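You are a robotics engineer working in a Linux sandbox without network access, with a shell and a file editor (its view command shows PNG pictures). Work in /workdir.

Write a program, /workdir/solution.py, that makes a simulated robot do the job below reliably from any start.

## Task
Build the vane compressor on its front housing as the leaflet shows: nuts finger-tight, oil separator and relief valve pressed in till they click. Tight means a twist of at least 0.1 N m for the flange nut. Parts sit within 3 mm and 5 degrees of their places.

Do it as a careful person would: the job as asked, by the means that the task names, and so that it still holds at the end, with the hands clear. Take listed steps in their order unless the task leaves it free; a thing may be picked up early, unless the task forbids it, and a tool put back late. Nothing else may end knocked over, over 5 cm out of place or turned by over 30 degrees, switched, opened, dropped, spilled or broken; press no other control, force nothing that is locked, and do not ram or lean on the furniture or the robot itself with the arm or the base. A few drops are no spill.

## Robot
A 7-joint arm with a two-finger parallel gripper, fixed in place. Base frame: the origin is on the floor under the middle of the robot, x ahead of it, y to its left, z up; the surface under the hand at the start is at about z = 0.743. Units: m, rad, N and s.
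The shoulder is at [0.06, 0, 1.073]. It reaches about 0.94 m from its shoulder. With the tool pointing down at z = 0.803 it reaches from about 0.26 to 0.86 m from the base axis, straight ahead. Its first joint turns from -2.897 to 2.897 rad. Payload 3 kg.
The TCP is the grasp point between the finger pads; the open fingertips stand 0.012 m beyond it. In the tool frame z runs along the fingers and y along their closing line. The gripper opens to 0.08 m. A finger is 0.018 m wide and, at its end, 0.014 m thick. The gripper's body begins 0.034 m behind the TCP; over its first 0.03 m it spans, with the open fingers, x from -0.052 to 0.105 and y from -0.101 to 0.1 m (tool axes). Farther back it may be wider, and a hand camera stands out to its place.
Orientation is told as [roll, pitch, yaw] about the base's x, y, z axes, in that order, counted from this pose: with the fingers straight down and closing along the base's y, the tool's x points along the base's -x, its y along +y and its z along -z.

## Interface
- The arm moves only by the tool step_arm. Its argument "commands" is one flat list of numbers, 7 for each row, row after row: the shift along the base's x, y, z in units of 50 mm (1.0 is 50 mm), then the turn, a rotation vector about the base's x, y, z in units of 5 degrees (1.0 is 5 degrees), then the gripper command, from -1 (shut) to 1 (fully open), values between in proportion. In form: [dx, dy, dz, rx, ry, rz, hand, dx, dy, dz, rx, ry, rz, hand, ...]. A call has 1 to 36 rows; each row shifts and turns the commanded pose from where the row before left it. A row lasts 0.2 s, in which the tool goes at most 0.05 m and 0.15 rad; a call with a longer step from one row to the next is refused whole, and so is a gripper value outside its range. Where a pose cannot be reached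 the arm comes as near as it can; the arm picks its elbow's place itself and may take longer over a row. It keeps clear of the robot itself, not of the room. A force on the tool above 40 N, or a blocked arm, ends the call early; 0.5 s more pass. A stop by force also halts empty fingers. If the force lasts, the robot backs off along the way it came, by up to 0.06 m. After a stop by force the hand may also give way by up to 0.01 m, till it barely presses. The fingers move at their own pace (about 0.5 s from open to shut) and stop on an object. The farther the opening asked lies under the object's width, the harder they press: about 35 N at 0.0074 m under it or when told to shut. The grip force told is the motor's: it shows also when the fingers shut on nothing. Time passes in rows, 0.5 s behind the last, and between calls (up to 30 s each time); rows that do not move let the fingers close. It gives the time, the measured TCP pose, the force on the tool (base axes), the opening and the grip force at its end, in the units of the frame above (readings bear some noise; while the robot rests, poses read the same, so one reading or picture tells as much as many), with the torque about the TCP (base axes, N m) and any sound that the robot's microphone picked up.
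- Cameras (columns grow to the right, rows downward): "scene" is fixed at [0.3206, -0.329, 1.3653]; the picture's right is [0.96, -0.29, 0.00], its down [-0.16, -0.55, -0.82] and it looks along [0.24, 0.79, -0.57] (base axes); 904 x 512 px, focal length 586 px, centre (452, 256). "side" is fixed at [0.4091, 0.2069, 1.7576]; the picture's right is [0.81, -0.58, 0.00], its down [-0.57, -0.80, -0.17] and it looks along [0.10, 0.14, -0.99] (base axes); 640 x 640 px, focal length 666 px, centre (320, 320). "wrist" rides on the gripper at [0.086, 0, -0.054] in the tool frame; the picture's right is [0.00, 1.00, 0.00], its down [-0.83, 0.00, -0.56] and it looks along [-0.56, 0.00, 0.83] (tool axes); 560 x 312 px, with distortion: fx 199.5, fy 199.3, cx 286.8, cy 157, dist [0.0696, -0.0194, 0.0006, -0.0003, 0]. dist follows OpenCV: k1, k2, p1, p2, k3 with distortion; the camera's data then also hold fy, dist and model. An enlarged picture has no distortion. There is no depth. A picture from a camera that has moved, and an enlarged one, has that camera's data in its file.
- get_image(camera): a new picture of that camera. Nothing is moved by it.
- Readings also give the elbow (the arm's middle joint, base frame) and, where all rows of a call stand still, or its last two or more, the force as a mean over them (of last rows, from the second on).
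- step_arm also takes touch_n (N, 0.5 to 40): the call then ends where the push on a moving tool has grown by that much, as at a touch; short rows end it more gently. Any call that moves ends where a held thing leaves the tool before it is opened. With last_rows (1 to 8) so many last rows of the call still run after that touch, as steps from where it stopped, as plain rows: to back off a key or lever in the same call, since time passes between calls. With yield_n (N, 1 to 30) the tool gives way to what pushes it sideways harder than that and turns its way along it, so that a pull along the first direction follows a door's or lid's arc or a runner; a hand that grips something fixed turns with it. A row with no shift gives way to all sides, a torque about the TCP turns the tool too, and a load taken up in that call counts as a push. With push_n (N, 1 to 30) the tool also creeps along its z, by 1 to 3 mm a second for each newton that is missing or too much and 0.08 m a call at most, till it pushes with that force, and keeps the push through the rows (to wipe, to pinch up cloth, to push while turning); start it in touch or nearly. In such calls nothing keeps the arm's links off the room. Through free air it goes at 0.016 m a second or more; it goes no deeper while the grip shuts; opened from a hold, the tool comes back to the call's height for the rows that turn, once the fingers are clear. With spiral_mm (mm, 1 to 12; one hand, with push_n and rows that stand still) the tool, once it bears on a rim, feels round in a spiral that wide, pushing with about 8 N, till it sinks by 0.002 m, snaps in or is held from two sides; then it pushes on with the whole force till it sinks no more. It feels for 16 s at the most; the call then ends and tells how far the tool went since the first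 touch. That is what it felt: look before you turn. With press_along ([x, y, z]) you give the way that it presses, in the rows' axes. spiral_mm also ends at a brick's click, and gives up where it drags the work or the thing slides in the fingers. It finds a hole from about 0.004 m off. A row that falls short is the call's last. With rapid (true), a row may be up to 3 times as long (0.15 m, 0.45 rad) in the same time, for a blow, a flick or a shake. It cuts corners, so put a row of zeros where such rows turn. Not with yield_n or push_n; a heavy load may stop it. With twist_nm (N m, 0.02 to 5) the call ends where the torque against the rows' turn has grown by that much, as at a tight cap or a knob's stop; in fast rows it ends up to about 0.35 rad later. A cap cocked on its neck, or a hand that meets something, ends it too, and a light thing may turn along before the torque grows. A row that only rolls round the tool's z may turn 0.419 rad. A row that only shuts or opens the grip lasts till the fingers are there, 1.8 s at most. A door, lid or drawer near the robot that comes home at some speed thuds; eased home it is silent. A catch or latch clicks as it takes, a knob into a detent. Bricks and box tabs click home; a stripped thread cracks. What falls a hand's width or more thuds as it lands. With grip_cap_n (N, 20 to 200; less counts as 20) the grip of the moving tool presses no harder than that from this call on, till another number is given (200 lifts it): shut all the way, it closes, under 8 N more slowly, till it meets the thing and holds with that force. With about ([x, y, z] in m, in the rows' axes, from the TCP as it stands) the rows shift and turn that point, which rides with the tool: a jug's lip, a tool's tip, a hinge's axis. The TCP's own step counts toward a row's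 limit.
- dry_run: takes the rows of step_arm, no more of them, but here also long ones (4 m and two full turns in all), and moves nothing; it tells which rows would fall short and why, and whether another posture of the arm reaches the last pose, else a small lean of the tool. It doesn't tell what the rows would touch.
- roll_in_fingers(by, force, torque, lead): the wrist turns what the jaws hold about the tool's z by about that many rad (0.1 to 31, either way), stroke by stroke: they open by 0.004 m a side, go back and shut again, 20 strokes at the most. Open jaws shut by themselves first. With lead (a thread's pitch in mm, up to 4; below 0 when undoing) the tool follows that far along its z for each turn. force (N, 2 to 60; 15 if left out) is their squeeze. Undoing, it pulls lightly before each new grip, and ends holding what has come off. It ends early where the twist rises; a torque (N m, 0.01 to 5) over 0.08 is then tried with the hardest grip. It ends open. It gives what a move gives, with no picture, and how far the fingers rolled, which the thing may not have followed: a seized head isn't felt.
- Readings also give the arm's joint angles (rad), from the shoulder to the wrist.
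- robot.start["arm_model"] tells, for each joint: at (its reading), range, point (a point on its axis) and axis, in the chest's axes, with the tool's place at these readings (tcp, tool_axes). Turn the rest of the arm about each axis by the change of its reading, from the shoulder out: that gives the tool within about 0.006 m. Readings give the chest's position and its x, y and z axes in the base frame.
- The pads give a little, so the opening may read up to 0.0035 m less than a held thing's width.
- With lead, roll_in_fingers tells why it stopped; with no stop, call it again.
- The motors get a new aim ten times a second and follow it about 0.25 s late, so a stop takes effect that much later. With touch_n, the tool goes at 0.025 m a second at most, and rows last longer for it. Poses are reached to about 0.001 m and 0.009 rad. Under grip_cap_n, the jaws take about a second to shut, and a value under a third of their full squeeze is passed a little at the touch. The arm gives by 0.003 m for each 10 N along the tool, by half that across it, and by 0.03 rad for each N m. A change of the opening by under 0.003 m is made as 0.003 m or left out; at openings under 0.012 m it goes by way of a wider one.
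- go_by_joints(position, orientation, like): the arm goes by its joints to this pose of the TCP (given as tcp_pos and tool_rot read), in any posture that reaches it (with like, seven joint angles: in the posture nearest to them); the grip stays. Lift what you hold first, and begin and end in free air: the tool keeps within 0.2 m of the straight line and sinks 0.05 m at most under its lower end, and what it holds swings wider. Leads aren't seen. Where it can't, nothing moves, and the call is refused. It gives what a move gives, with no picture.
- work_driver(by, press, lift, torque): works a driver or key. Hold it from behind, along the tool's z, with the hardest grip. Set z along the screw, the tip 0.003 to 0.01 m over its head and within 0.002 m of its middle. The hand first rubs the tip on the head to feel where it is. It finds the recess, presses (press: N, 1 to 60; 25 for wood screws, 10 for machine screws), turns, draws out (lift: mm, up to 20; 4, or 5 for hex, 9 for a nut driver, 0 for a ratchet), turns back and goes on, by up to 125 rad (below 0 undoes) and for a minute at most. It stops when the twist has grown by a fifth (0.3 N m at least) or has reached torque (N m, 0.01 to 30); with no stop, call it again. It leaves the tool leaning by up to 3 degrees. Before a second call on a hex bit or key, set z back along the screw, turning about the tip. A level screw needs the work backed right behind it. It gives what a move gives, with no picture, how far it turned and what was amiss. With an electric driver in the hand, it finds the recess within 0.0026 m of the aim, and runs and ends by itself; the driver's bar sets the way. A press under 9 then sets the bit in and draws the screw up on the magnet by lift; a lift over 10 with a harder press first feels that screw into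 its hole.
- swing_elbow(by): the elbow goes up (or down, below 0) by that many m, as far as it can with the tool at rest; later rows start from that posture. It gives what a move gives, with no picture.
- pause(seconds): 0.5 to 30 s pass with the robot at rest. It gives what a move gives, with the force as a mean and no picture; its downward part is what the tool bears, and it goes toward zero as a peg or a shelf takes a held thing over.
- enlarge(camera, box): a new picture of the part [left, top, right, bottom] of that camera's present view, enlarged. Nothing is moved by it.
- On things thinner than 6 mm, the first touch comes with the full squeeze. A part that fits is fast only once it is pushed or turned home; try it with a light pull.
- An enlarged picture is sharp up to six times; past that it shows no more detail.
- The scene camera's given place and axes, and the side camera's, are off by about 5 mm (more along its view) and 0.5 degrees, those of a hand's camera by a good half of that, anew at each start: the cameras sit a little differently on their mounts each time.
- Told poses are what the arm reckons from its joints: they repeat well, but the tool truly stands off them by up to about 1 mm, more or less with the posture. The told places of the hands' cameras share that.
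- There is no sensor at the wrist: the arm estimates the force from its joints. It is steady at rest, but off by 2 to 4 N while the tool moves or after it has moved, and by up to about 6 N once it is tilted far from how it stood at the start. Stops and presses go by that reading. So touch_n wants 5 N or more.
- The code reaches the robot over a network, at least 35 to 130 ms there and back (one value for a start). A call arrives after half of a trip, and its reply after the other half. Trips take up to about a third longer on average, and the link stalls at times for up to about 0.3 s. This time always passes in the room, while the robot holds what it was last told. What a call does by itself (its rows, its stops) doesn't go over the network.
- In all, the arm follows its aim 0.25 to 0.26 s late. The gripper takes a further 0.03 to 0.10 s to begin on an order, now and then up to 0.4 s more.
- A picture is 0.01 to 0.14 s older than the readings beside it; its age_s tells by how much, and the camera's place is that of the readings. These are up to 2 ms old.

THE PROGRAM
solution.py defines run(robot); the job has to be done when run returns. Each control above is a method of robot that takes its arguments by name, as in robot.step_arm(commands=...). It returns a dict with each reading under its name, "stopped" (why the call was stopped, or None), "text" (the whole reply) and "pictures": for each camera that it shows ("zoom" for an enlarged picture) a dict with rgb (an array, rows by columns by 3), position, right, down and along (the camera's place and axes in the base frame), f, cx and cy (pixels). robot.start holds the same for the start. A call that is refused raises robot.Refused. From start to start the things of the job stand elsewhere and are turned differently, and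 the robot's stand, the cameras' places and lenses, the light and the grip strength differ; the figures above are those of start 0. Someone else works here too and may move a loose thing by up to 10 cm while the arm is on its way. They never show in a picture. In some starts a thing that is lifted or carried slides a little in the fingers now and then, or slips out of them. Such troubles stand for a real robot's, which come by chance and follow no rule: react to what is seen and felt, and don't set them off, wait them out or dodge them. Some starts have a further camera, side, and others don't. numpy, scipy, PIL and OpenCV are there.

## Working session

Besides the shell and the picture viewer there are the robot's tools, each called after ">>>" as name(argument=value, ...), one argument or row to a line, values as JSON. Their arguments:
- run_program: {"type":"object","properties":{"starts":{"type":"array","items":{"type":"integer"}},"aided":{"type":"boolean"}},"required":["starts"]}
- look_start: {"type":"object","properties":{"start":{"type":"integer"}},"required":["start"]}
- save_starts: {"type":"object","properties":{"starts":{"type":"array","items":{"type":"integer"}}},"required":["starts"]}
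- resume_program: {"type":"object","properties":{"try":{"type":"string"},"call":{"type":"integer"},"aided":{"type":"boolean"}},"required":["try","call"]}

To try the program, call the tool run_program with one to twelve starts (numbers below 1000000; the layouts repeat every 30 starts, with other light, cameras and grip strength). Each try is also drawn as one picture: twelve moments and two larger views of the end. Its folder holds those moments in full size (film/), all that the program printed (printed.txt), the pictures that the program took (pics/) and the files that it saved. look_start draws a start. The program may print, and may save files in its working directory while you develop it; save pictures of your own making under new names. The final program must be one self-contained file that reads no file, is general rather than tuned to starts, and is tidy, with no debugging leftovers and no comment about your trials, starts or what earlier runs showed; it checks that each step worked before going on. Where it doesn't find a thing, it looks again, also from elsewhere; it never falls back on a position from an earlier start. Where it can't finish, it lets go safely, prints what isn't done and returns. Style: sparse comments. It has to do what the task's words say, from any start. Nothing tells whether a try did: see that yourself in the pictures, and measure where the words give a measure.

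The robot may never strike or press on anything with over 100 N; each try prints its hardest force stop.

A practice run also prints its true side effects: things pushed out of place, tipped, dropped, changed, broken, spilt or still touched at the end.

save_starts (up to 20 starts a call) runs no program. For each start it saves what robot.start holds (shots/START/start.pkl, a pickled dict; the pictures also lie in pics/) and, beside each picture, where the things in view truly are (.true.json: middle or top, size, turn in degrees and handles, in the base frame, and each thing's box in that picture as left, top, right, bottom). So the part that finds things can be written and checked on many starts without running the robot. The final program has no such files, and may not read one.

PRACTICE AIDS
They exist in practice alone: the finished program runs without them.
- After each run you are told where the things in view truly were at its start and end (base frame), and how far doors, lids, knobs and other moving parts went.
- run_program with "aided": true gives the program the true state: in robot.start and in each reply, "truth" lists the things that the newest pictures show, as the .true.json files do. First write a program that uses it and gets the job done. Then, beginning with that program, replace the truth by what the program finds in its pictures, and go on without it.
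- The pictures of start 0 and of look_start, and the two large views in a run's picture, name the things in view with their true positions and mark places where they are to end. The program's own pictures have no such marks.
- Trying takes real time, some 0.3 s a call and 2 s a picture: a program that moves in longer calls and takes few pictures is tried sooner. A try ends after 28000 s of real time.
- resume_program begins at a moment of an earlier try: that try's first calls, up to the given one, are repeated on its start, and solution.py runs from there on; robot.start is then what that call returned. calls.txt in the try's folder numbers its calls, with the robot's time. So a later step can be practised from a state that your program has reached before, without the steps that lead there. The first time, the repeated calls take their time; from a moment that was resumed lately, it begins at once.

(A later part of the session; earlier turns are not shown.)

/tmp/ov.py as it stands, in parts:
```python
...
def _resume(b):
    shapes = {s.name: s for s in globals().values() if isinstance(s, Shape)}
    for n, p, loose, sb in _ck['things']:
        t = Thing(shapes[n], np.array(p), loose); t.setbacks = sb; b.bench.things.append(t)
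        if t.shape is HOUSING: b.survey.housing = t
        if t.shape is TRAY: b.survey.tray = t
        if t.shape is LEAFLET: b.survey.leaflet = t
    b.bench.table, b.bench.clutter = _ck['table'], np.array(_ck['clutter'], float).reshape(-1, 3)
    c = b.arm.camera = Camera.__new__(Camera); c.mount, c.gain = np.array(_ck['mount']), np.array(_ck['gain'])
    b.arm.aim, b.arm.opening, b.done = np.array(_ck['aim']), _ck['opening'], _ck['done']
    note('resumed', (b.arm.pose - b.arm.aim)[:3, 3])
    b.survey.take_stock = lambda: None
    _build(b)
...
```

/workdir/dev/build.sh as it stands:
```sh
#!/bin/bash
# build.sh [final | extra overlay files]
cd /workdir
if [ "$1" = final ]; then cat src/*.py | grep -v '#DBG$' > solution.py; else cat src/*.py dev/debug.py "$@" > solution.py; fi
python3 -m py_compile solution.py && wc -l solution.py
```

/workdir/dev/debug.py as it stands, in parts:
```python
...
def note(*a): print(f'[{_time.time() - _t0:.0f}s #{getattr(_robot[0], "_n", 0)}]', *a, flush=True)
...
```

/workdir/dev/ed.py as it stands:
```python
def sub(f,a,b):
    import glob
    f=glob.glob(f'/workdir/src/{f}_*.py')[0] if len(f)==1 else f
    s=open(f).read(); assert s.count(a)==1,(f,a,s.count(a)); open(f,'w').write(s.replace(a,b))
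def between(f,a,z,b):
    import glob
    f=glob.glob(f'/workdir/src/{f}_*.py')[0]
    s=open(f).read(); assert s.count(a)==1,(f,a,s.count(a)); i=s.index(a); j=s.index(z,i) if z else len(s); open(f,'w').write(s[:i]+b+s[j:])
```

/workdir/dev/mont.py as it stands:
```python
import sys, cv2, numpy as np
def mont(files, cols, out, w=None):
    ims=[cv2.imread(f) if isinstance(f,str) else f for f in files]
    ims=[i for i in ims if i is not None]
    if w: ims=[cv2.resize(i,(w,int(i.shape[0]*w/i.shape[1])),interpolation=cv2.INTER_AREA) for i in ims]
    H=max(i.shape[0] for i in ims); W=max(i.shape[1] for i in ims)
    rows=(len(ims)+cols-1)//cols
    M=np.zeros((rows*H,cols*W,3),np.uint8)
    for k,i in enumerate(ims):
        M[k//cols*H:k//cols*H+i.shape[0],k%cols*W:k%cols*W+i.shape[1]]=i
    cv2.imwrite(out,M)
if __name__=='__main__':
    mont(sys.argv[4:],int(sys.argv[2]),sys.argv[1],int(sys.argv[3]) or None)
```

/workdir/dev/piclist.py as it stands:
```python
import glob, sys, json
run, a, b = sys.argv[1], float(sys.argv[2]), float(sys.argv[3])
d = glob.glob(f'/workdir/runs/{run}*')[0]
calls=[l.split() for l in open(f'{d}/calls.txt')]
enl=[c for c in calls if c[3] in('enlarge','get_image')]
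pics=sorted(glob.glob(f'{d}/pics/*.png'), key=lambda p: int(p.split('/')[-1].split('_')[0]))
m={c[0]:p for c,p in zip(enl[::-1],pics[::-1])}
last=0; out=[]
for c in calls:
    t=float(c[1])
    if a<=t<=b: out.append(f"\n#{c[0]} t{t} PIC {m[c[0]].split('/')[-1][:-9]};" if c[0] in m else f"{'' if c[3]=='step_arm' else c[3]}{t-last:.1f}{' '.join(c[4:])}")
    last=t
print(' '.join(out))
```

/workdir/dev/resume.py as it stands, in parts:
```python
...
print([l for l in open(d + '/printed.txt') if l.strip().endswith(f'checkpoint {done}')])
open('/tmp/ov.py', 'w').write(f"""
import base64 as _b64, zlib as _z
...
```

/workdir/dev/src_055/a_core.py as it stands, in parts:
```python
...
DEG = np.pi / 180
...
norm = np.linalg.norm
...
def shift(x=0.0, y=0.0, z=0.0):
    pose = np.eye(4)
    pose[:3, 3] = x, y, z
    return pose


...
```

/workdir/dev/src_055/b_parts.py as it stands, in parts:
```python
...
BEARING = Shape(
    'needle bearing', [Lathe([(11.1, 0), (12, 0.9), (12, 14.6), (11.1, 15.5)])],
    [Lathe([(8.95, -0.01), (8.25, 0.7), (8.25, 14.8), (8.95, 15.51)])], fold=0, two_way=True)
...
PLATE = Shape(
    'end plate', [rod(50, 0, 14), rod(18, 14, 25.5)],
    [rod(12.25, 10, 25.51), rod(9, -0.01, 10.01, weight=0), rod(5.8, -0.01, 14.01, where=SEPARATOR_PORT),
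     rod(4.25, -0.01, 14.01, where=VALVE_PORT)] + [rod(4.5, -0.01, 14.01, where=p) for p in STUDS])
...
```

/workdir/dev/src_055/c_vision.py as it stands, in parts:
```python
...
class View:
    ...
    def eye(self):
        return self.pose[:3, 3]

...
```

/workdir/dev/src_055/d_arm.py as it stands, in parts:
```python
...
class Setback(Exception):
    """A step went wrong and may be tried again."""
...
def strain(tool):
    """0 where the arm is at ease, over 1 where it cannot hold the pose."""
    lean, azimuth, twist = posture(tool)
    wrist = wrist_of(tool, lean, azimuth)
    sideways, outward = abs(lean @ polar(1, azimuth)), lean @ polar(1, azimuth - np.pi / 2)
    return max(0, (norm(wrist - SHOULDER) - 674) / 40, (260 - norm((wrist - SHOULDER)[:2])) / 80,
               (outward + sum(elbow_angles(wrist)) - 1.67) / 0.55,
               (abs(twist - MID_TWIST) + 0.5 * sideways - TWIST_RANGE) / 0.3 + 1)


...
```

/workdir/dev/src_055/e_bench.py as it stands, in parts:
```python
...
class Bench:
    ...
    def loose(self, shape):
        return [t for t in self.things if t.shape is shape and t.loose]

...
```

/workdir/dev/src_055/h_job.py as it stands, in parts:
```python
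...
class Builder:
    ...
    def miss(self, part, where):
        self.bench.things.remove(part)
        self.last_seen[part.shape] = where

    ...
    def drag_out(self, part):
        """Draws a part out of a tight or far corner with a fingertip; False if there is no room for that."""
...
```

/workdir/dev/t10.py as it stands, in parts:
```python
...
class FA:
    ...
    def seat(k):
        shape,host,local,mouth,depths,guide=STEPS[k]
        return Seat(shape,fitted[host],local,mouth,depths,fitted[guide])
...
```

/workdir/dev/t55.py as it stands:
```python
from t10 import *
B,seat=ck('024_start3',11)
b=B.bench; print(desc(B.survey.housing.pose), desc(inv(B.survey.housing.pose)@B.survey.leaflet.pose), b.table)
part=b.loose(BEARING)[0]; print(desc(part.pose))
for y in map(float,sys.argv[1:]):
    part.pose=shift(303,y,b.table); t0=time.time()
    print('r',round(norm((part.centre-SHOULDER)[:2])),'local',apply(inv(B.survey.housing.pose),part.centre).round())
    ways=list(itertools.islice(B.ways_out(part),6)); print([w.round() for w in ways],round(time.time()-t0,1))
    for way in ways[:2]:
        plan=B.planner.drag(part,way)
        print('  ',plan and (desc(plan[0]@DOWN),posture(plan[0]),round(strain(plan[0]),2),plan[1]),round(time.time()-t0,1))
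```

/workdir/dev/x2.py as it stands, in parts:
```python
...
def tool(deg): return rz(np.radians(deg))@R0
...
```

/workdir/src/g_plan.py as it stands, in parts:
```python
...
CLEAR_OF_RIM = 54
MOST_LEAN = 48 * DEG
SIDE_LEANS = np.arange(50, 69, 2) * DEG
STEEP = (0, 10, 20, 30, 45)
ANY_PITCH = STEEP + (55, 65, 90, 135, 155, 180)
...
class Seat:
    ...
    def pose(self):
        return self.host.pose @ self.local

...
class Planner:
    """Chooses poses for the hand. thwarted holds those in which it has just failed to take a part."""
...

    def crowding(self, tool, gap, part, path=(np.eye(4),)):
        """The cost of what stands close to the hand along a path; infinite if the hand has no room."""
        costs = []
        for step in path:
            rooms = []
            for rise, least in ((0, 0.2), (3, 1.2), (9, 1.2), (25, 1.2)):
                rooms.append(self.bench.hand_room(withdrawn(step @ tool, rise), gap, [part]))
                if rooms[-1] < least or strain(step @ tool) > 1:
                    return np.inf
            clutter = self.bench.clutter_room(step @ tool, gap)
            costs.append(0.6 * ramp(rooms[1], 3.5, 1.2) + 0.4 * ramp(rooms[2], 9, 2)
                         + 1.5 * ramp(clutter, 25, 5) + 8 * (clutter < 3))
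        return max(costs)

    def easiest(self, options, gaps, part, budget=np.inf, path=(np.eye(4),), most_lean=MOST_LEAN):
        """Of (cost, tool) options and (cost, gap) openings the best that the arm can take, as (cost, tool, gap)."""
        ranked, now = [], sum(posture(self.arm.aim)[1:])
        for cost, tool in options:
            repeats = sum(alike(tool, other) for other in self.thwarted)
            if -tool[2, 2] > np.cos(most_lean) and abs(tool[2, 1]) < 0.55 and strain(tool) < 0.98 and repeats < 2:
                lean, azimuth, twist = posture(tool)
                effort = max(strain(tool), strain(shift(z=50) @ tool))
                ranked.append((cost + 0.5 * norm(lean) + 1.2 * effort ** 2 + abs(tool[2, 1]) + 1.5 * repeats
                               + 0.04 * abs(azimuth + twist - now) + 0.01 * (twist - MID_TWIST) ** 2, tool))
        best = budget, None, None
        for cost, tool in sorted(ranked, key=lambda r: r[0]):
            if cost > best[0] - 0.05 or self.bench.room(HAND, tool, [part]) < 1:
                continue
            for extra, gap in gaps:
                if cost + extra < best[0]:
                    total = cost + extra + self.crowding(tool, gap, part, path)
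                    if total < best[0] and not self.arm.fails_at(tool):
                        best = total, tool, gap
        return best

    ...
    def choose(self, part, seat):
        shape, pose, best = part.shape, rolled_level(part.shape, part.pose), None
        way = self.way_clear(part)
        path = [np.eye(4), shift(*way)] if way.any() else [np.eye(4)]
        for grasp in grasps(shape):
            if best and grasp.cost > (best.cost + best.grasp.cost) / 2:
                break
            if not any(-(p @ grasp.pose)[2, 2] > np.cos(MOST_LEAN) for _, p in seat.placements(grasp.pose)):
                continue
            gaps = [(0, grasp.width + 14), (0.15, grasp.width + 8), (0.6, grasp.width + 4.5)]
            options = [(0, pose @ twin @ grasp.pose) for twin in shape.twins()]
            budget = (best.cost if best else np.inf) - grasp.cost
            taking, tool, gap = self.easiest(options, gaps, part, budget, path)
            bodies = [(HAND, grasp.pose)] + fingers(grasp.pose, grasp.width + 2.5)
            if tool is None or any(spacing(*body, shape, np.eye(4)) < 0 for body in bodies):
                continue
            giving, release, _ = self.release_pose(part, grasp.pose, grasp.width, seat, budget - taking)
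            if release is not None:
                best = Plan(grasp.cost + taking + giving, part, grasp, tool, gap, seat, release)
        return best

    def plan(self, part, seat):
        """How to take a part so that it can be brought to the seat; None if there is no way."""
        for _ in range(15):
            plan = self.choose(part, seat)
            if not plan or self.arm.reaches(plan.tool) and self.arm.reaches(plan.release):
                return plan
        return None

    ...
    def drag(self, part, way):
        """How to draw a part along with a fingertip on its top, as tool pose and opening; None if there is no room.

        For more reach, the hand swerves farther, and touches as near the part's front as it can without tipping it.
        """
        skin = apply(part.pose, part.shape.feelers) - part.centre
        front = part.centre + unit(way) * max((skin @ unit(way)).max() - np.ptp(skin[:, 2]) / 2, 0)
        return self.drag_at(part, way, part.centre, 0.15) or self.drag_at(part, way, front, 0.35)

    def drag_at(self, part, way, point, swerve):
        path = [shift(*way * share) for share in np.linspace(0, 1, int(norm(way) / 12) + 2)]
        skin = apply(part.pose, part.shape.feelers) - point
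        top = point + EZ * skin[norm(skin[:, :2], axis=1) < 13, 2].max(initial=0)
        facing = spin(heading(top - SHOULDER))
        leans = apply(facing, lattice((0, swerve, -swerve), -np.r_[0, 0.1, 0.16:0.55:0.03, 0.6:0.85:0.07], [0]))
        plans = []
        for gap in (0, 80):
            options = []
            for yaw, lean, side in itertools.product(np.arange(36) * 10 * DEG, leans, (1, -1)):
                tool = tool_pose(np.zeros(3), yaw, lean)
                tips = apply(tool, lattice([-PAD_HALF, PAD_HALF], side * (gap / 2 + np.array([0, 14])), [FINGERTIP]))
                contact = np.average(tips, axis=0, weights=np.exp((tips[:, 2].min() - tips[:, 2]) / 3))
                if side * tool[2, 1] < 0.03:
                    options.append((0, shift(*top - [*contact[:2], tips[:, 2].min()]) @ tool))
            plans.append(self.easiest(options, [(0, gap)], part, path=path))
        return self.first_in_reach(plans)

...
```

```bash
cd /workdir/dev; cat > /tmp/e1.py <<'EOF'
from ed import *
sub('g', '''        For more reach, the hand swerves farther, and touches as near the part's front as it can without tipping it.
''', '''        If need be, the arm stretches fully, and the finger comes as near the part's front as it can without tipping it.
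''')
sub('g', "self.drag_at(part, way, part.centre, 0.15) or self.drag_at(part, way, front, 0.35)", "self.drag_at(part, way, part.centre, 0.15, MOST_STRAIN) or self.drag_at(part, way, front, 0.35, 1.12)")
sub('g', "def drag_at(self, part, way, point, swerve):", "def drag_at(self, part, way, point, swerve, most_strain):")
sub('g', "[(0, gap)], part, path=path))", "[(0, gap)], part, path=path, most_strain=most_strain))")
sub('g', "MOST_LEAN = 48 * DEG\n", "MOST_LEAN = 48 * DEG\nMOST_STRAIN = 0.98\n")
sub('g', "def easiest(self, options, gaps, part, budget=np.inf, path=(np.eye(4),), most_lean=MOST_LEAN):", "def easiest(self, options, gaps, part, budget=np.inf, path=AT_REST, most_lean=MOST_LEAN, most_strain=MOST_STRAIN):")
sub('g', "def crowding(self, tool, gap, part, path=(np.eye(4),)):", "def crowding(self, tool, gap, part, path=AT_REST):")
sub('g', "STEEP = (0, 10", "AT_REST = (np.eye(4),)\nSTEEP = (0, 10")
sub('g', "path = [np.eye(4), shift(*way)] if way.any() else [np.eye(4)]", "path = (*AT_REST, shift(*way)) if way.any() else AT_REST")
sub('g', "if rooms[-1] < least or strain(step @ tool) > 1:", "if rooms[-1] < least or strain(step @ tool) > max(strain(tool), 1):")
sub('g', "            if -tool[2, 2] > np.cos(most_lean) and abs(tool[2, 1]) < 0.55 and strain(tool) < 0.98 and repeats < 2:\n",
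 "            upright = -tool[2, 2] > np.cos(most_lean) and abs(tool[2, 1]) < 0.55\n            if upright and strain(tool) < most_strain and repeats < 2:\n")
sub('g', "            upright = -tool", "            steep = -tool"); sub('g', "if upright and strain", "if steep and strain")
sub('d', '"""0 where the arm is at ease, over 1 where it cannot hold the pose."""', '"""0 where the arm is at ease, 1 where it comes to its limits."""')
EOF
PYTHONPATH=.:$PYTHONPATH python3 /tmp/e1.py; PYTHONPATH=.:$PYTHONPATH python3 t55.py 882; grep -n "crowding(" ../src/*.py | cut -c1-170; awk 'length>120' ../src/*.py | grep -v DBG
```

```text
(496.4,615.5,809.4) yaw -40.1 tilt 0.0 (-122.6,150.1,-62.0) yaw -1.9 tilt 0.0 747.4051673927529
(150.5,555.1,747.4) yaw -33.1 tilt 0.0
r 915 local [-320.   79.  -54.]
[array([-12., -22.,   0.]), array([ -6., -24.,   0.]), array([  0., -25.,   0.]), array([-22., -39.,   0.]), array([-32., -32.,   0.]), array([-12., -43.,   0.])] 3.8
   ('(334.7,845.5,778.3) yaw -129.7 tilt 46.9', (array([ 0.62, -0.53,  0.  ]), np.float64(1.3341849399589782), np.float64(2.680072339627979)), np.float64(1.09), 80) 5.3
   ('(335.7,845.1,778.4) yaw -129.7 tilt 46.9', (array([ 0.62, -0.53,  0.  ]), np.float64(1.3329689093521806), np.float64(2.6812883702347774)), np.float64(1.09), 80) 6.9
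../src/g_plan.py:144:    def crowding(self, tool, gap, part, path=AT_REST):
../src/g_plan.py:175:                    total = cost + extra + self.crowding(tool, gap, part, path)
../src/h_job.py:206:        if norm(between(plan.tool, tool)) > 0.25 or self.planner.crowding(tool, plan.opening, part) == np.inf:
```

```bash
cd /workdir/dev; cat > /tmp/e1.py <<'EOF'
from ed import *
sub('h', "        if norm(between(plan.tool, tool)) > 0.25 or self.planner.crowding(tool, plan.opening, part) == np.inf:\n",
 "        awkward = strain(tool) > 1 or self.planner.crowding(tool, plan.opening, part) == np.inf\n        if awkward or norm(between(plan.tool, tool)) > 0.25:\n")
EOF
PYTHONPATH=.:$PYTHONPATH python3 /tmp/e1.py; cat > /tmp/ov4.py <<'EOF'

STEPS = STEPS[:12]
_cp = Builder.choose_plan
_once = [1]
def _choose(b, seat):
    if seat.shape is PLATE and _once:
        _once.pop()
        da = Planner.drag_at
        Planner.drag_at = lambda p, part, way, point, swerve, most: da(p, part, way, point, swerve, most) if swerve > 0.2 else None
        part = b.bench.loose(PLATE)[0]
        note('ODD plate drag from', part.centre)
        try: b.drag_out(part)
        finally: Planner.drag_at = da
        raise Setback('plate dragged')
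    if seat.shape is PLATE: note('ODD plate at', b.bench.loose(PLATE)[0].centre)
    return _cp(b, seat)
Builder.choose_plan = _choose
EOF
./build.sh /tmp/ov4.py
```

```text
2351 solution.py
```

>>> run_program(
  starts=[993],
)

```text
start 993: the program ran to its end; ended at 714 s after 473 calls; force stops 0; side effects: none; picture: runs/056_start993/film.png
truly, at the start (base frame, m): needle bearing middle [0.229, 0.768, 0.757], turned -158.0 degrees; needle bearing middle [0.298, 0.801, 0.757], turned -61.0 degrees; oval cylinder middle [0.287, 0.478, 0.77], turned 24.0 degrees; slotted rotor middle [0.591, 0.602, 0.802], turned 34.0 degrees; vane middle [0.548, 0.438, 0.774], turned 49.0 degrees; vane middle [0.568, 0.421, 0.774], turned 49.0 degrees; vane middle [0.588, 0.404, 0.774], turned 49.0 degrees; vane middle [0.607, 0.387, 0.774], turned 49.0 degrees; vane middle [0.627, 0.37, 0.774], turned 49.0 degrees; valve sleeve middle [0.425, 0.412, 0.769], turned 112.0 degrees; valve sleeve middle [0.729, 0.377, 0.769], turned -80.0 degrees; end plate middle [0.391, 0.744, 0.763], turned -49.0 degrees; flange nut middle [0.362, 0.653, 0.759], turned -122.0 degrees; flange nut middle [0.356, 0.578, 0.759], turned -36.0 degrees; flange nut middle [0.427, 0.489, 0.759], turned -23.0 degrees; flange nut middle [0.398, 0.546, 0.759], turned 39.0 degrees
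truly, at the end (base frame, m): needle bearing middle [0.497, 0.616, 0.804], turned 106.0 degrees; needle bearing middle [0.497, 0.616, 0.87], turned -53.0 degrees; oval cylinder middle [0.496, 0.616, 0.832], turned -40.0 degrees; slotted rotor middle [0.497, 0.616, 0.826], turned 32.0 degrees; vane middle [0.506, 0.631, 0.831], turned 33.0 degrees; vane middle [0.515, 0.611, 0.831], turned -39.0 degrees; vane middle [0.498, 0.598, 0.831], turned -111.0 degrees; vane middle [0.48, 0.609, 0.831], turned 176.0 degrees; vane middle [0.485, 0.629, 0.831], turned 105.0 degrees; valve sleeve middle [0.522, 0.646, 0.831], turned -121.0 degrees; valve sleeve middle [0.471, 0.586, 0.831], turned 14.0 degrees; end plate middle [0.497, 0.616, 0.865], turned -40.0 degrees; flange nut middle [0.362, 0.653, 0.759], turned -122.0 degrees; flange nut middle [0.356, 0.578, 0.759], turned -36.0 degrees; flange nut middle [0.427, 0.489, 0.759], turned -23.0 degrees; flange nut middle [0.398, 0.546, 0.759], turned 39.0 degrees
```

```bash
cd /workdir; grep -v "^ *<" runs/056_start993/printed.txt | grep -E "ODD|^[A-Za-z]|drag|on top|dry|plan .*(-2[0-9][0-9]|-3[0-9][0-9])|confirm" | cut -c1-200 | head -50
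```

```text
[137s #82] plan 1.34 Spot False part (-271.6,14.5,-62.0) yaw 138.4 tilt 0.0 grasp (-1.3,0.0,16.3) yaw 0.0 tilt 20.0 38 lean 20 strain 0.57
[172s #105]   confirm needle bearing [0.76] (-249.5,-269.2,-62.0) yaw 24.1 tilt 0.0
[176s #107]   confirm needle bearing [0.76] (-249.5,-269.4,-62.0) yaw 28.2 tilt 0.0
[180s #108] plan 2.07 Seat True part (-303.3,-56.2,-62.0) yaw 51.2 tilt 0.0 grasp (0.0,0.0,17.0) yaw 0.0 tilt 0.0 38 lean 0 strain 0.79
[245s #149] plan 0.45 Seat True part (-71.6,-240.1,-62.0) yaw 64.6 tilt 0.0 grasp (-41.5,0.0,33.5) yaw 90.0 tilt 0.0 30.8 lean 0 strain 0
[594s #349] plan 1.21 Seat True part (76.6,-201.0,-62.0) yaw -9.7 tilt 0.0 grasp (-0.6,0.0,31.8) yaw 0.0 tilt 10.0 27 lean 10 strain 0
[696s #399] ODD plate drag from [391.54 744.39 761.05]
[698s #400] drag [-23.52   8.46  -0.  ] 80 (-216.0,-0.3,-33.1) yaw 160.3 tilt 25.7 0.0
[705s #404]   on top [1.08 0.74 0.11] [-0.4  1.6  5.7]
[708s #405]   dragged [-10.12  21.84   0.21] [ 0.2 -3.4  7.3] None
plate dragged
[720s #410]   confirm end plate [0.81] (-174.5,34.2,-62.0) yaw -10.2 tilt 0.0
[725s #413]   confirm end plate [0.82] (-174.3,34.6,-62.0) yaw -10.2 tilt 0.0
[725s #413] ODD plate at [385.79 754.06 761.06]
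[762s #437] plan 0.46 Seat True part (-249.5,-269.4,-62.0) yaw 28.2 tilt 0.0 grasp (0.0,0.0,17.0) yaw 0.0 tilt 0.0 38 lean 0 strain 0
The compressor is built.
[911s #474] ODD peak MB 543 cpu 100
```

```bash
cd /workdir/dev; python3 resume.py 056_start993 11 12; python3 - <<'EOF'
s=open('/tmp/ov.py').read()
s=s.replace("    note('resumed'", "    b.arm.aim, b.arm.opening = b.arm.pose, 80\n    b.miss(b.bench.loose(BEARING)[0], np.array([298., 801, 757]))\n    note('resumed'")
open('/tmp/ov.py','w').write(s+"ATTEMPTS = 12\n")
EOF
./build.sh /tmp/ov.py
```

```text
[]
2356 solution.py
```

>>> resume_program(
  try="055_start993",
  call=427,
)

```text
start 993: the program ran to its end; ended at 824 s after 62 calls; force stops 0; side effects: none; picture: runs/057_start993/film.png
truly, at the start (base frame, m): needle bearing middle [0.229, 0.768, 0.757], turned -158.0 degrees; needle bearing middle [0.298, 0.801, 0.757], turned -61.0 degrees; oval cylinder middle [0.287, 0.478, 0.77], turned 24.0 degrees; slotted rotor middle [0.591, 0.602, 0.802], turned 34.0 degrees; vane middle [0.548, 0.438, 0.774], turned 49.0 degrees; vane middle [0.568, 0.421, 0.774], turned 49.0 degrees; vane middle [0.588, 0.404, 0.774], turned 49.0 degrees; vane middle [0.607, 0.387, 0.774], turned 49.0 degrees; vane middle [0.627, 0.37, 0.774], turned 49.0 degrees; valve sleeve middle [0.425, 0.412, 0.769], turned 112.0 degrees; valve sleeve middle [0.729, 0.377, 0.769], turned -80.0 degrees; end plate middle [0.391, 0.744, 0.763], turned -49.0 degrees; flange nut middle [0.362, 0.653, 0.759], turned -122.0 degrees; flange nut middle [0.356, 0.578, 0.759], turned -36.0 degrees; flange nut middle [0.427, 0.489, 0.759], turned -23.0 degrees; flange nut middle [0.398, 0.546, 0.759],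 turned 39.0 degrees
truly, at the end (base frame, m): needle bearing middle [0.497, 0.616, 0.804], turned 82.0 degrees; needle bearing middle [0.497, 0.616, 0.87], turned -120.0 degrees; oval cylinder middle [0.496, 0.616, 0.832], turned -40.0 degrees; slotted rotor middle [0.497, 0.616, 0.826], turned 35.0 degrees; vane middle [0.505, 0.632, 0.831], turned 35.0 degrees; vane middle [0.514, 0.613, 0.831], turned -37.0 degrees; vane middle [0.499, 0.598, 0.831], turned -109.0 degrees; vane middle [0.48, 0.608, 0.831], turned 179.0 degrees; vane middle [0.484, 0.629, 0.831], turned 108.0 degrees; valve sleeve middle [0.522, 0.646, 0.831], turned -116.0 degrees; valve sleeve middle [0.47, 0.586, 0.831], turned 104.0 degrees; end plate middle [0.497, 0.616, 0.865], turned -40.0 degrees; flange nut middle [0.362, 0.653, 0.759], turned -122.0 degrees; flange nut middle [0.356, 0.578, 0.759], turned -36.0 degrees; flange nut middle [0.427, 0.489, 0.759], turned -23.0 degrees; flange nut middle [0.398, 0.546, 0.759], turned 39.0 degrees
```

```bash
cd /workdir; grep -v "^ *<" runs/057_start993/printed.txt | grep -E "ODD|^[A-Za-z]|drag|on top|dry|plan |confirm" | cut -c1-200 | head -30
```

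```text
[638s #7]   confirm needle bearing [0.81] (-319.0,79.0,-62.0) yaw 52.7 tilt 0.0
[643s #10]   confirm needle bearing [0.8] (-319.2,79.1,-62.0) yaw 44.1 tilt 0.0
[649s #11] drag [  4.44 -24.6   -0.  ] 80 (-271.4,71.7,-31.0) yaw -89.4 tilt 46.9 1.08
[656s #15]   on top [-0.32  1.18 -4.78] [0.9 1.3 3.1]
[658s #16]   dragged [-13.12 -21.52  -5.38] [0.9 2.6 4.6] None
the needle bearing lay where the fingers cannot take it
[665s #19]   confirm needle bearing [0.54] (-314.7,49.8,-62.0) yaw 73.9 tilt 0.0
[671s #22]   confirm needle bearing [0.67] (-314.8,49.8,-62.0) yaw 63.9 tilt 0.0
[673s #24] plan 3.29 Seat True part (-314.8,49.8,-62.0) yaw 63.9 tilt 0.0 grasp (2.6,0.0,19.6) yaw 0.0 tilt 45.0 38 lean 45 strain 0.92
The compressor is built.
[836s #63] ODD peak MB 228 cpu 12
```

```bash
cd /workdir; dev/build.sh final; grep -n -E "DBG|note\(|show\(|checkpoint|desc\(|open\(|truth|pickle" solution.py; awk 'length>120' solution.py | wc -l; diff dev/final_055.py solution.py; cp solution.py dev/final_058.py; rm -rf dev/src_058; cp -r src dev/src_058
```

```text
2245 solution.py
0
754c754
<     """0 where the arm is at ease, over 1 where it cannot hold the pose."""
---
>     """0 where the arm is at ease, 1 where it comes to its limits."""
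1458a1459
> MOST_STRAIN = 0.98
1459a1461
> AT_REST = (np.eye(4),)
1592c1594
<     def crowding(self, tool, gap, part, path=(np.eye(4),)):
---
>     def crowding(self, tool, gap, part, path=AT_REST):
1599c1601
<                 if rooms[-1] < least or strain(step @ tool) > 1:
---
>                 if rooms[-1] < least or strain(step @ tool) > max(strain(tool), 1):
1606c1608
<     def easiest(self, options, gaps, part, budget=np.inf, path=(np.eye(4),), most_lean=MOST_LEAN):
---
>     def easiest(self, options, gaps, part, budget=np.inf, path=AT_REST, most_lean=MOST_LEAN, most_strain=MOST_STRAIN):
1611c1613,1614
<             if -tool[2, 2] > np.cos(most_lean) and abs(tool[2, 1]) < 0.55 and strain(tool) < 0.98 and repeats < 2:
---
>             steep = -tool[2, 2] > np.cos(most_lean) and abs(tool[2, 1]) < 0.55
>             if steep and strain(tool) < most_strain and repeats < 2:
1643c1646
<         path = [np.eye(4), shift(*way)] if way.any() else [np.eye(4)]
---
>         path = (*AT_REST, shift(*way)) if way.any() else AT_REST
1680,1681c1683,1686
<         """How to draw a part along with a fingertip on its top, as tool pose and opening; None if there is no room."""
<         path = [shift(*way * share) for share in np.linspace(0, 1, int(norm(way) / 12) + 2)]
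---
>         """How to draw a part along with a fingertip on its top, as tool pose and opening; None if there is no room.
> 
>         If need be, the arm stretches fully, and the finger comes as near the part's front as it can without tipping it.
>         """
1683c1688,1694
<         top = part.centre + EZ * skin[norm(skin[:, :2], axis=1) < 13, 2].max(initial=0)
---
>         front = part.centre + unit(way) * max((skin @ unit(way)).max() - np.ptp(skin[:, 2]) / 2, 0)
>         return self.drag_at(part, way, part.centre, 0.15, MOST_STRAIN) or self.drag_at(part, way, front, 0.35, 1.12)
> 
>     def drag_at(self, part, way, point, swerve, most_strain):
>         path = [shift(*way * share) for share in np.linspace(0, 1, int(norm(way) / 12) + 2)]
>         skin = apply(part.pose, part.shape.feelers) - point
>         top = point + EZ * skin[norm(skin[:, :2], axis=1) < 13, 2].max(initial=0)
1685c1696
<         leans = apply(facing, lattice((0, 0.15, -0.15), -np.r_[0, 0.1, 0.16:0.55:0.03, 0.6:0.85:0.07], [0]))
---
>         leans = apply(facing, lattice((0, swerve, -swerve), -np.r_[0, 0.1, 0.16:0.55:0.03, 0.6:0.85:0.07], [0]))
1695c1706
<             plans.append(self.easiest(options, [(0, gap)], part, path=path))
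---
>             plans.append(self.easiest(options, [(0, gap)], part, path=path, most_strain=most_strain))
1911c1922,1923
<         if norm(between(plan.tool, tool)) > 0.25 or self.planner.crowding(tool, plan.opening, part) == np.inf:
---
>         awkward = strain(tool) > 1 or self.planner.crowding(tool, plan.opening, part) == np.inf
>         if awkward or norm(between(plan.tool, tool)) > 0.25:
```

>>> run_program(
  starts=[1026,1058,1089,1120],
)

```text
start 1026: the program ran to its end; ended at 1130 s after 675 calls; force stops 0; side effects: none; picture: runs/058_start1026/film.png
truly, at the start (base frame, m): needle bearing middle [0.505, 0.083, 0.746], turned -80.0 degrees; needle bearing middle [0.781, -0.015, 0.746], turned -75.0 degrees; oval cylinder middle [0.511, 0.186, 0.758], turned -13.0 degrees; slotted rotor middle [0.403, -0.055, 0.79], turned 126.0 degrees; vane middle [0.526, -0.154, 0.763], turned -19.0 degrees; vane middle [0.517, -0.178, 0.763], turned -19.0 degrees; vane middle [0.509, -0.203, 0.763], turned -19.0 degrees; vane middle [0.5, -0.227, 0.763], turned -19.0 degrees; vane middle [0.492, -0.252, 0.763], turned -19.0 degrees; valve sleeve middle [0.705, -0.269, 0.758], turned 148.0 degrees; valve sleeve middle [0.617, -0.105, 0.758], turned 134.0 degrees; end plate middle [0.684, 0.106, 0.751], turned -103.0 degrees; flange nut middle [0.494, -0.033, 0.747], turned -86.0 degrees; flange nut middle [0.592, 0.08, 0.747], turned 28.0 degrees; flange nut middle [0.56, 0.005, 0.747], turned -82.0 degrees; flange nut middle [0.564, -0.106, 0.747], turned -134.0 degrees
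truly, at the end (base frame, m): needle bearing middle [0.659, -0.034, 0.858], turned -79.0 degrees; needle bearing middle [0.658, -0.034, 0.792], turned 122.0 degrees; oval cylinder middle [0.658, -0.034, 0.82], turned -103.0 degrees; slotted rotor middle [0.659, -0.034, 0.814], turned 116.0 degrees; vane middle [0.677, -0.034, 0.82], turned -28.0 degrees; vane middle [0.664, -0.051, 0.82], turned -100.0 degrees; vane middle [0.643, -0.044, 0.82], turned -171.0 degrees; vane middle [0.644, -0.023, 0.82], turned 116.0 degrees; vane middle [0.664, -0.017, 0.82], turned 44.0 degrees; valve sleeve middle [0.697, -0.043, 0.82], turned -68.0 degrees; valve sleeve middle [0.62, -0.025, 0.82], turned 169.0 degrees; end plate middle [0.659, -0.034, 0.853], turned -103.0 degrees; flange nut middle [0.64, 0.002, 0.863], turned -111.0 degrees; flange nut middle [0.696, -0.019, 0.863], turned 70.0 degrees; flange nut middle [0.625, -0.059, 0.863], turned -52.0 degrees; flange nut middle [0.685, -0.065, 0.863], turned -169.0 degrees
the fingers met something above the valve sleeve
the end plate slipped out of the fingers
The compressor is built.

start 1058: the program ran to its end; ended at 1484 s after 850 calls; force stops 0; side effects: none; picture: runs/058_start1058/film.png
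truly, at the start (base frame, m): needle bearing middle [0.307, 0.645, 0.745], turned 162.0 degrees; needle bearing middle [0.374, 0.699, 0.745], turned -51.0 degrees; oval cylinder middle [0.281, 0.451, 0.757], turned 144.0 degrees; slotted rotor middle [0.841, 0.264, 0.789], turned 34.0 degrees; vane middle [0.601, 0.288, 0.762], turned 43.0 degrees; vane middle [0.619, 0.269, 0.762], turned 43.0 degrees; vane middle [0.637, 0.25, 0.762], turned 43.0 degrees; vane middle [0.654, 0.231, 0.762], turned 43.0 degrees; vane middle [0.672, 0.212, 0.762], turned 43.0 degrees; valve sleeve middle [0.681, 0.456, 0.757], turned -170.0 degrees; valve sleeve middle [0.72, 0.132, 0.757], turned -176.0 degrees; end plate middle [0.428, 0.578, 0.75], turned 120.0 degrees; flange nut middle [0.406, 0.445, 0.746], turned -46.0 degrees; flange nut middle [0.422, 0.374, 0.746], turned -50.0 degrees; flange nut middle [0.492, 0.343, 0.746], turned 81.0 degrees; flange nut middle [0.434, 0.321, 0.746], turned -14.0 degrees
truly, at the end (base frame, m): needle bearing middle [0.564, 0.449, 0.857], turned 163.0 degrees; needle bearing middle [0.563, 0.449, 0.791], turned -56.0 degrees; oval cylinder middle [0.563, 0.449, 0.819], turned -47.0 degrees; slotted rotor middle [0.563, 0.449, 0.813], turned 25.0 degrees; vane middle [0.575, 0.463, 0.819], turned 26.0 degrees; vane middle [0.58, 0.443, 0.819], turned -46.0 degrees; vane middle [0.562, 0.431, 0.819], turned -118.0 degrees; vane middle [0.546, 0.444, 0.819], turned 169.0 degrees; vane middle [0.553, 0.464, 0.819], turned 98.0 degrees; valve sleeve middle [0.592, 0.476, 0.819], turned 176.0 degrees; valve sleeve middle [0.534, 0.422, 0.819], turned -51.0 degrees; end plate middle [0.563, 0.449, 0.852], turned -47.0 degrees; flange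 nut middle [0.571, 0.489, 0.862], turned 7.0 degrees; flange nut middle [0.603, 0.454, 0.862], turned -127.0 degrees; flange nut middle [0.522, 0.453, 0.862], turned 67.0 degrees; flange nut middle [0.565, 0.408, 0.862], turned -174.0 degrees
the flange nut slipped out of the fingers
the flange nut is not on its seat
The compressor is built.

start 1089: the program ran to its end; ended at 3601 s after 1931 calls; force stops 2, the hardest at 40 N; side effects: none; picture: runs/058_start1089/film.png
truly, at the start (base frame, m): needle bearing middle [0.419, 0.677, 0.747], turned 134.0 degrees; needle bearing middle [0.558, 0.678, 0.747], turned 43.0 degrees; oval cylinder middle [0.407, 0.385, 0.759], turned 64.0 degrees; slotted rotor middle [0.597, 0.517, 0.791], turned 70.0 degrees; vane middle [0.561, 0.404, 0.764], turned 44.0 degrees; vane middle [0.579, 0.386, 0.764], turned 44.0 degrees; vane middle [0.597, 0.367, 0.764], turned 44.0 degrees; vane middle [0.615, 0.348, 0.764], turned 44.0 degrees; vane middle [0.633, 0.329, 0.764], turned 44.0 degrees; valve sleeve middle [0.612, 0.22, 0.759], turned 145.0 degrees; valve sleeve middle [0.684, 0.565, 0.759], turned 6.0 degrees; end plate middle [0.413, 0.803, 0.752], turned 158.0 degrees; flange nut middle [0.403, 0.578, 0.748], turned -60.0 degrees; flange nut middle [0.411, 0.511, 0.748], turned -61.0 degrees; flange nut middle [0.469, 0.486, 0.748], turned -38.0 degrees; flange nut middle [0.506, 0.455, 0.748], turned 13.0 degrees
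truly, at the end (base frame, m): needle bearing middle [0.524, 0.574, 0.794], turned 73.0 degrees; needle bearing middle [0.524, 0.574, 0.86], turned -5.0 degrees; oval cylinder middle [0.524, 0.574, 0.821], turned -44.0 degrees; slotted rotor middle [0.524, 0.574, 0.815], turned 100.0 degrees; vane middle [0.535, 0.589, 0.821], turned 28.0 degrees; vane middle [0.542, 0.569, 0.821], turned -44.0 degrees; vane middle [0.524, 0.556, 0.821], turned -116.0 degrees; vane middle [0.507, 0.568, 0.821], turned 173.0 degrees; vane middle [0.513, 0.589, 0.821], turned 101.0 degrees; valve sleeve middle [0.552, 0.602, 0.821], turned 121.0 degrees; valve sleeve middle [0.496, 0.546, 0.821], turned 109.0 degrees; end plate middle [0.524, 0.574, 0.854], turned -44.0 degrees; flange nut middle [0.264, 0.451, 0.748], turned 15.0 degrees; flange nut middle [0.565, 0.582, 0.867], turned -46.0 degrees; flange nut middle [0.469, 0.486, 0.748], turned -38.0 degrees; flange nut middle [0.444, 0.276, 0.748], turned 15.0 degrees
the needle bearing lay where the fingers cannot take it
the flange nut has moved
stopped in row 1: the force on the tool passed its limit at 40 N (the readings are from after the stop); the commanded pose is now the measured one
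stopped in row 4: the force on the tool passed its limit at 40 N (the readings are from after the stop); the commanded pose is now the measured one
Stopped: the flange nut could not be fitted
Not fitted: flange nut, flange nut, flange nut, flange nut, relief valve, oil separator

start 1120: the program ran to its end; ended at 1133 s after 688 calls; force stops 0; side effects: none; picture: runs/058_start1120/film.png
truly, at the start (base frame, m): needle bearing middle [0.628, 0.024, 0.75], turned -87.0 degrees; needle bearing middle [0.808, 0.131, 0.75], turned -136.0 degrees; oval cylinder middle [0.66, 0.165, 0.762], turned 59.0 degrees; slotted rotor middle [0.344, -0.315, 0.794], turned 93.0 degrees; vane middle [0.555, -0.251, 0.767], turned -9.0 degrees; vane middle [0.551, -0.276, 0.767], turned -9.0 degrees; vane middle [0.547, -0.302, 0.767], turned -9.0 degrees; vane middle [0.542, -0.328, 0.767], turned -9.0 degrees; vane middle [0.538, -0.353, 0.767], turned -9.0 degrees; valve sleeve middle [0.548, -0.449, 0.762], turned 43.0 degrees; valve sleeve middle [0.42, -0.322, 0.762], turned 42.0 degrees; end plate middle [0.724, 0.008, 0.755], turned -112.0 degrees; flange nut middle [0.64, 0.065, 0.751], turned 164.0 degrees; flange nut middle [0.513, -0.021, 0.751], turned -115.0 degrees; flange nut middle [0.56, -0.006, 0.751], turned -116.0 degrees; flange nut middle [0.469, -0.137, 0.751], turned -111.0 degrees
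truly, at the end (base frame, m): needle bearing middle [0.637, -0.121, 0.797], turned 33.0 degrees; needle bearing middle [0.638, -0.121, 0.863], turned -135.0 degrees; oval cylinder middle [0.637, -0.121, 0.824], turned -104.0 degrees; slotted rotor middle [0.638, -0.121, 0.818], turned 121.0 degrees; vane middle [0.655, -0.12, 0.824], turned -23.0 degrees; vane middle [0.644, -0.138, 0.824], turned -95.0 degrees; vane middle [0.623, -0.133, 0.824], turned -167.0 degrees; vane middle [0.622, -0.111, 0.824], turned 121.0 degrees; vane middle [0.642, -0.104, 0.824], turned 50.0 degrees; valve sleeve middle [0.599, -0.112, 0.824], turned 40.0 degrees; valve sleeve middle [0.675, -0.131, 0.824], turned 33.0 degrees; end plate middle [0.637, -0.121, 0.857], turned -105.0 degrees; flange nut middle [0.664, -0.152, 0.867], turned 121.0 degrees; flange nut middle [0.62, -0.084, 0.867], turned -118.0 degrees; flange nut middle [0.604, -0.145, 0.867], turned -59.0 degrees; flange nut middle [0.676, -0.107, 0.867], turned -120.0 degrees
the needle bearing slipped out of the fingers
The compressor is built.
```

```bash
cd /workdir; cmp solution.py dev/final_058.py; ls runs/058_start1089/film; cd dev; python3 piclist.py 058_start1089 700 1250 | cut -c1-200
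```

```text
00_0s.png
01_86s.png
02_157s.png
03_318s.png
04_609s.png
05_841s.png
06_1180s.png
07_1474s.png
08_2043s.png
09_2808s.png
10_3121s.png
11_3601s.png
1.7 1.6 dry_run0.1 1.8 6.1 
#428 t710.6 PIC 474; 
#429 t715.2 PIC 475; 4.4 
#431 t719.7 PIC 478; 4.6 
#433 t724.4 PIC 480; 1.9 1.6 0.9 1.5 1.6 6.6 
#440 t738.6 PIC 487; 1.3 1.0 0.9 1.0 3.8 1.3 1.6 
#448 t749.5 PIC 495; 5.4 
#450 t754.9 PIC 498; 0.9 1.6 1.0 1.0 0.9 1.6 4.9 
#458 t766.8 PIC 506; 1.4 0.9 1.0 1.0 1.8 1.2 1.2 1.2 1.1 1.2 1.2 1.2 1.2 1.2 1.0 1.6 
#475 t786.2 PIC 523; 2.1 1.3 1.2 1.2 1.1 1.2 1.2 1.2 1.2 1.2 1.5 1.6 
#488 t802.3 PIC 537; dry_run0.3 3.5 
#491 t806.1 PIC 540; dry_run0.4 4.2 
#494 t810.8 PIC 543; 0.9 1.6 0.9 1.0 1.0 1.0 1.6 dry_run0.1 4.0 
#504 t823.0 PIC 553; 1.2 1.0 1.4 2.0 3.6 0.8 3.2 0.8 4.0 dry_run0.1 5.6 
#516 t846.7 PIC 566; dry_run0.4 1.2 
#519 t848.3 PIC 569; dry_run0.4 1.2 
#522 t850.0 PIC 572; dry_run0.3 1.2 
#525 t851.5 PIC 575; dry_run0.5 5.4 
#528 t857.5 PIC 578; 1.7 0.9 1.0 1.4 0.8 1.6 
#535 t865.0 PIC 585; 9.4 3.2 
#538 t877.6 PIC 588; 5.4 
#540 t883.1 PIC 590; 8.4 
#542 t891.5 PIC 593; 4.1 
#544 t895.7 PIC 595; 4.3 
#546 t900.1 PIC 597; 7.5 
#548 t907.7 PIC 599; 
#549 t908.0 PIC 600; dry_run0.5 1.4 3.8 
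#553 t913.8 PIC 604; 0.8 1.6 1.0 1.0 1.0 1.0 1.6 dry_run0.1 3.8 0.7 
#564 t926.5 PIC 615; 1.5 1.2 1.2 0.8 1.2 1.0 
#571 t933.4 PIC 622; 1.5 1.2 1.2 1.2 0.8 16.7 1.3 0.7 
#580 t958.1 PIC 632; 1.6 1.2 1.1 1.2 1.2 16.8 dry_run0.2 5.2 0.8 
#590 t987.5 PIC 642; 1.2 1.0 1.4 0.9 1.6 1.8 2.0 
#598 t997.5 PIC 651; 4.5 
#600 t1002.0 PIC 653; 4.4 
#602 t1006.4 PIC 655; dry_run0.9 1.4 6.0 
#606 t1014.8 PIC 659; 0.9 1.6 1.0 0.9 1.6 dry_run0.1 5.0 0.8 
#615 t1026.8 PIC 668; 1.6 1.1 1.2 1.2 1.2 dry_run0.1 1.2 0.8 
#624 t1035.2 PIC 677; 1.5 1.2 1.2 0.8 16.9 dry_run0.2 1.2 0.7 
#633 t1059.0 PIC 687; 1.5 1.4 1.2 0.8 16.8 dry_run0.2 5.2 0.8 
#642 t1087.0 PIC 696; 1.2 0.9 1.4 1.3 1.6 1.8 2.0 
#650 t1097.3 PIC 704; 3.1 
#652 t1100.5 PIC 706; 4.3 
#654 t1104.9 PIC 708; dry_run0.8 1.4 3.5 
#658 t1110.7 PIC 712; 0.9 1.6 1.0 1.0 1.0 1.0 1.5 dry_run0.1 5.0 0.8 
#669 t1124.7 PIC 724; 1.4 1.2 1.3 1.2 0.8 dry_run0.2 1.2 0.7 
#678 t1132.8 PIC 733; 1.5 1.2 1.2 0.7 16.8 dry_run0.1 1.2 0.8 
#687 t1156.3 PIC 742; 1.5 1.2 1.2 1.2 1.2 16.9 dry_run0.3 5.2 0.7 
#697 t1185.8 PIC 753; 1.2 1.0 1.0 1.5 4.0 dry_run0.1 4.8 0.8 
#706 t1200.2 PIC 762; 1.6 1.2 1.1 0.8 1.2 0.9 
#713 t1207.0 PIC 769; 1.5 1.2 1.2 0.7 17.0 dry_run0.1 1.2 0.8 
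#722 t1230.8 PIC 778; 1.5 1.2 1.1 0.8
```

View /workdir/runs/058_start1089/film.png

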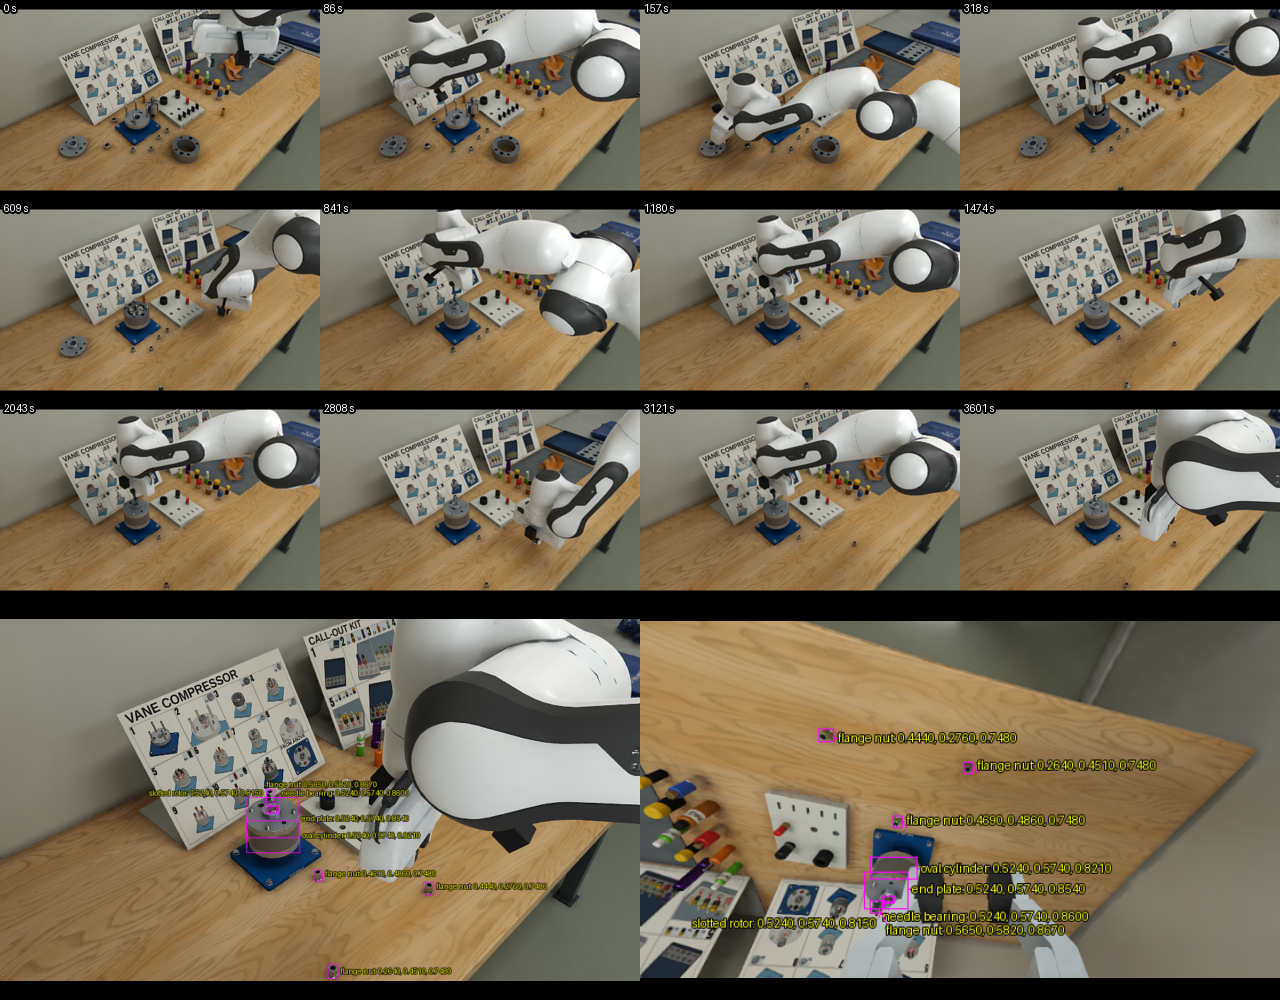

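```bash
cd /workdir/dev; awk 'NR>=503 && NR<=550' ../runs/058_start1089/calls.txt | awk '{printf "%s:%s:%s  ", $1,$2,$4}'; PYTHONPATH=.:$PYTHONPATH python3 mont.py /tmp/m2.png 4 420 $(for k in 553 566 569 575 578 585 588 590 593 595 597 615; do ls ../runs/058_start1089/pics/${k}_*.png; done)
```

```text
503:822.9:step_arm  504:823.0:enlarge  505:824.2:step_arm  506:825.2:step_arm  507:826.6:step_arm  508:828.6:step_arm  509:832.2:step_arm  510:833.0:step_arm  511:836.2:step_arm  512:837.0:step_arm  513:841.0:step_arm  514:841.1:dry_run  515:846.7:step_arm  516:846.7:enlarge  517:847.1:dry_run  518:848.3:step_arm  519:848.3:enlarge  520:848.7:dry_run  521:849.9:step_arm  522:850.0:enlarge  523:850.3:dry_run  524:851.5:step_arm  525:851.5:enlarge  526:852.0:dry_run  527:857.4:step_arm  528:857.5:enlarge  529:859.2:step_arm  530:860.1:step_arm  531:861.1:step_arm  532:862.5:step_arm  533:863.3:step_arm  534:864.9:step_arm  535:865.0:enlarge  536:874.4:step_arm  537:877.6:step_arm  538:877.6:enlarge  539:883.0:step_arm  540:883.1:enlarge  541:891.5:step_arm  542:891.5:enlarge  543:895.6:step_arm  544:895.7:enlarge  545:900.0:step_arm  546:900.1:enlarge  547:907.6:step_arm  548:907.7:enlarge  549:908.0:enlarge  550:908.5:dry_run  
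```

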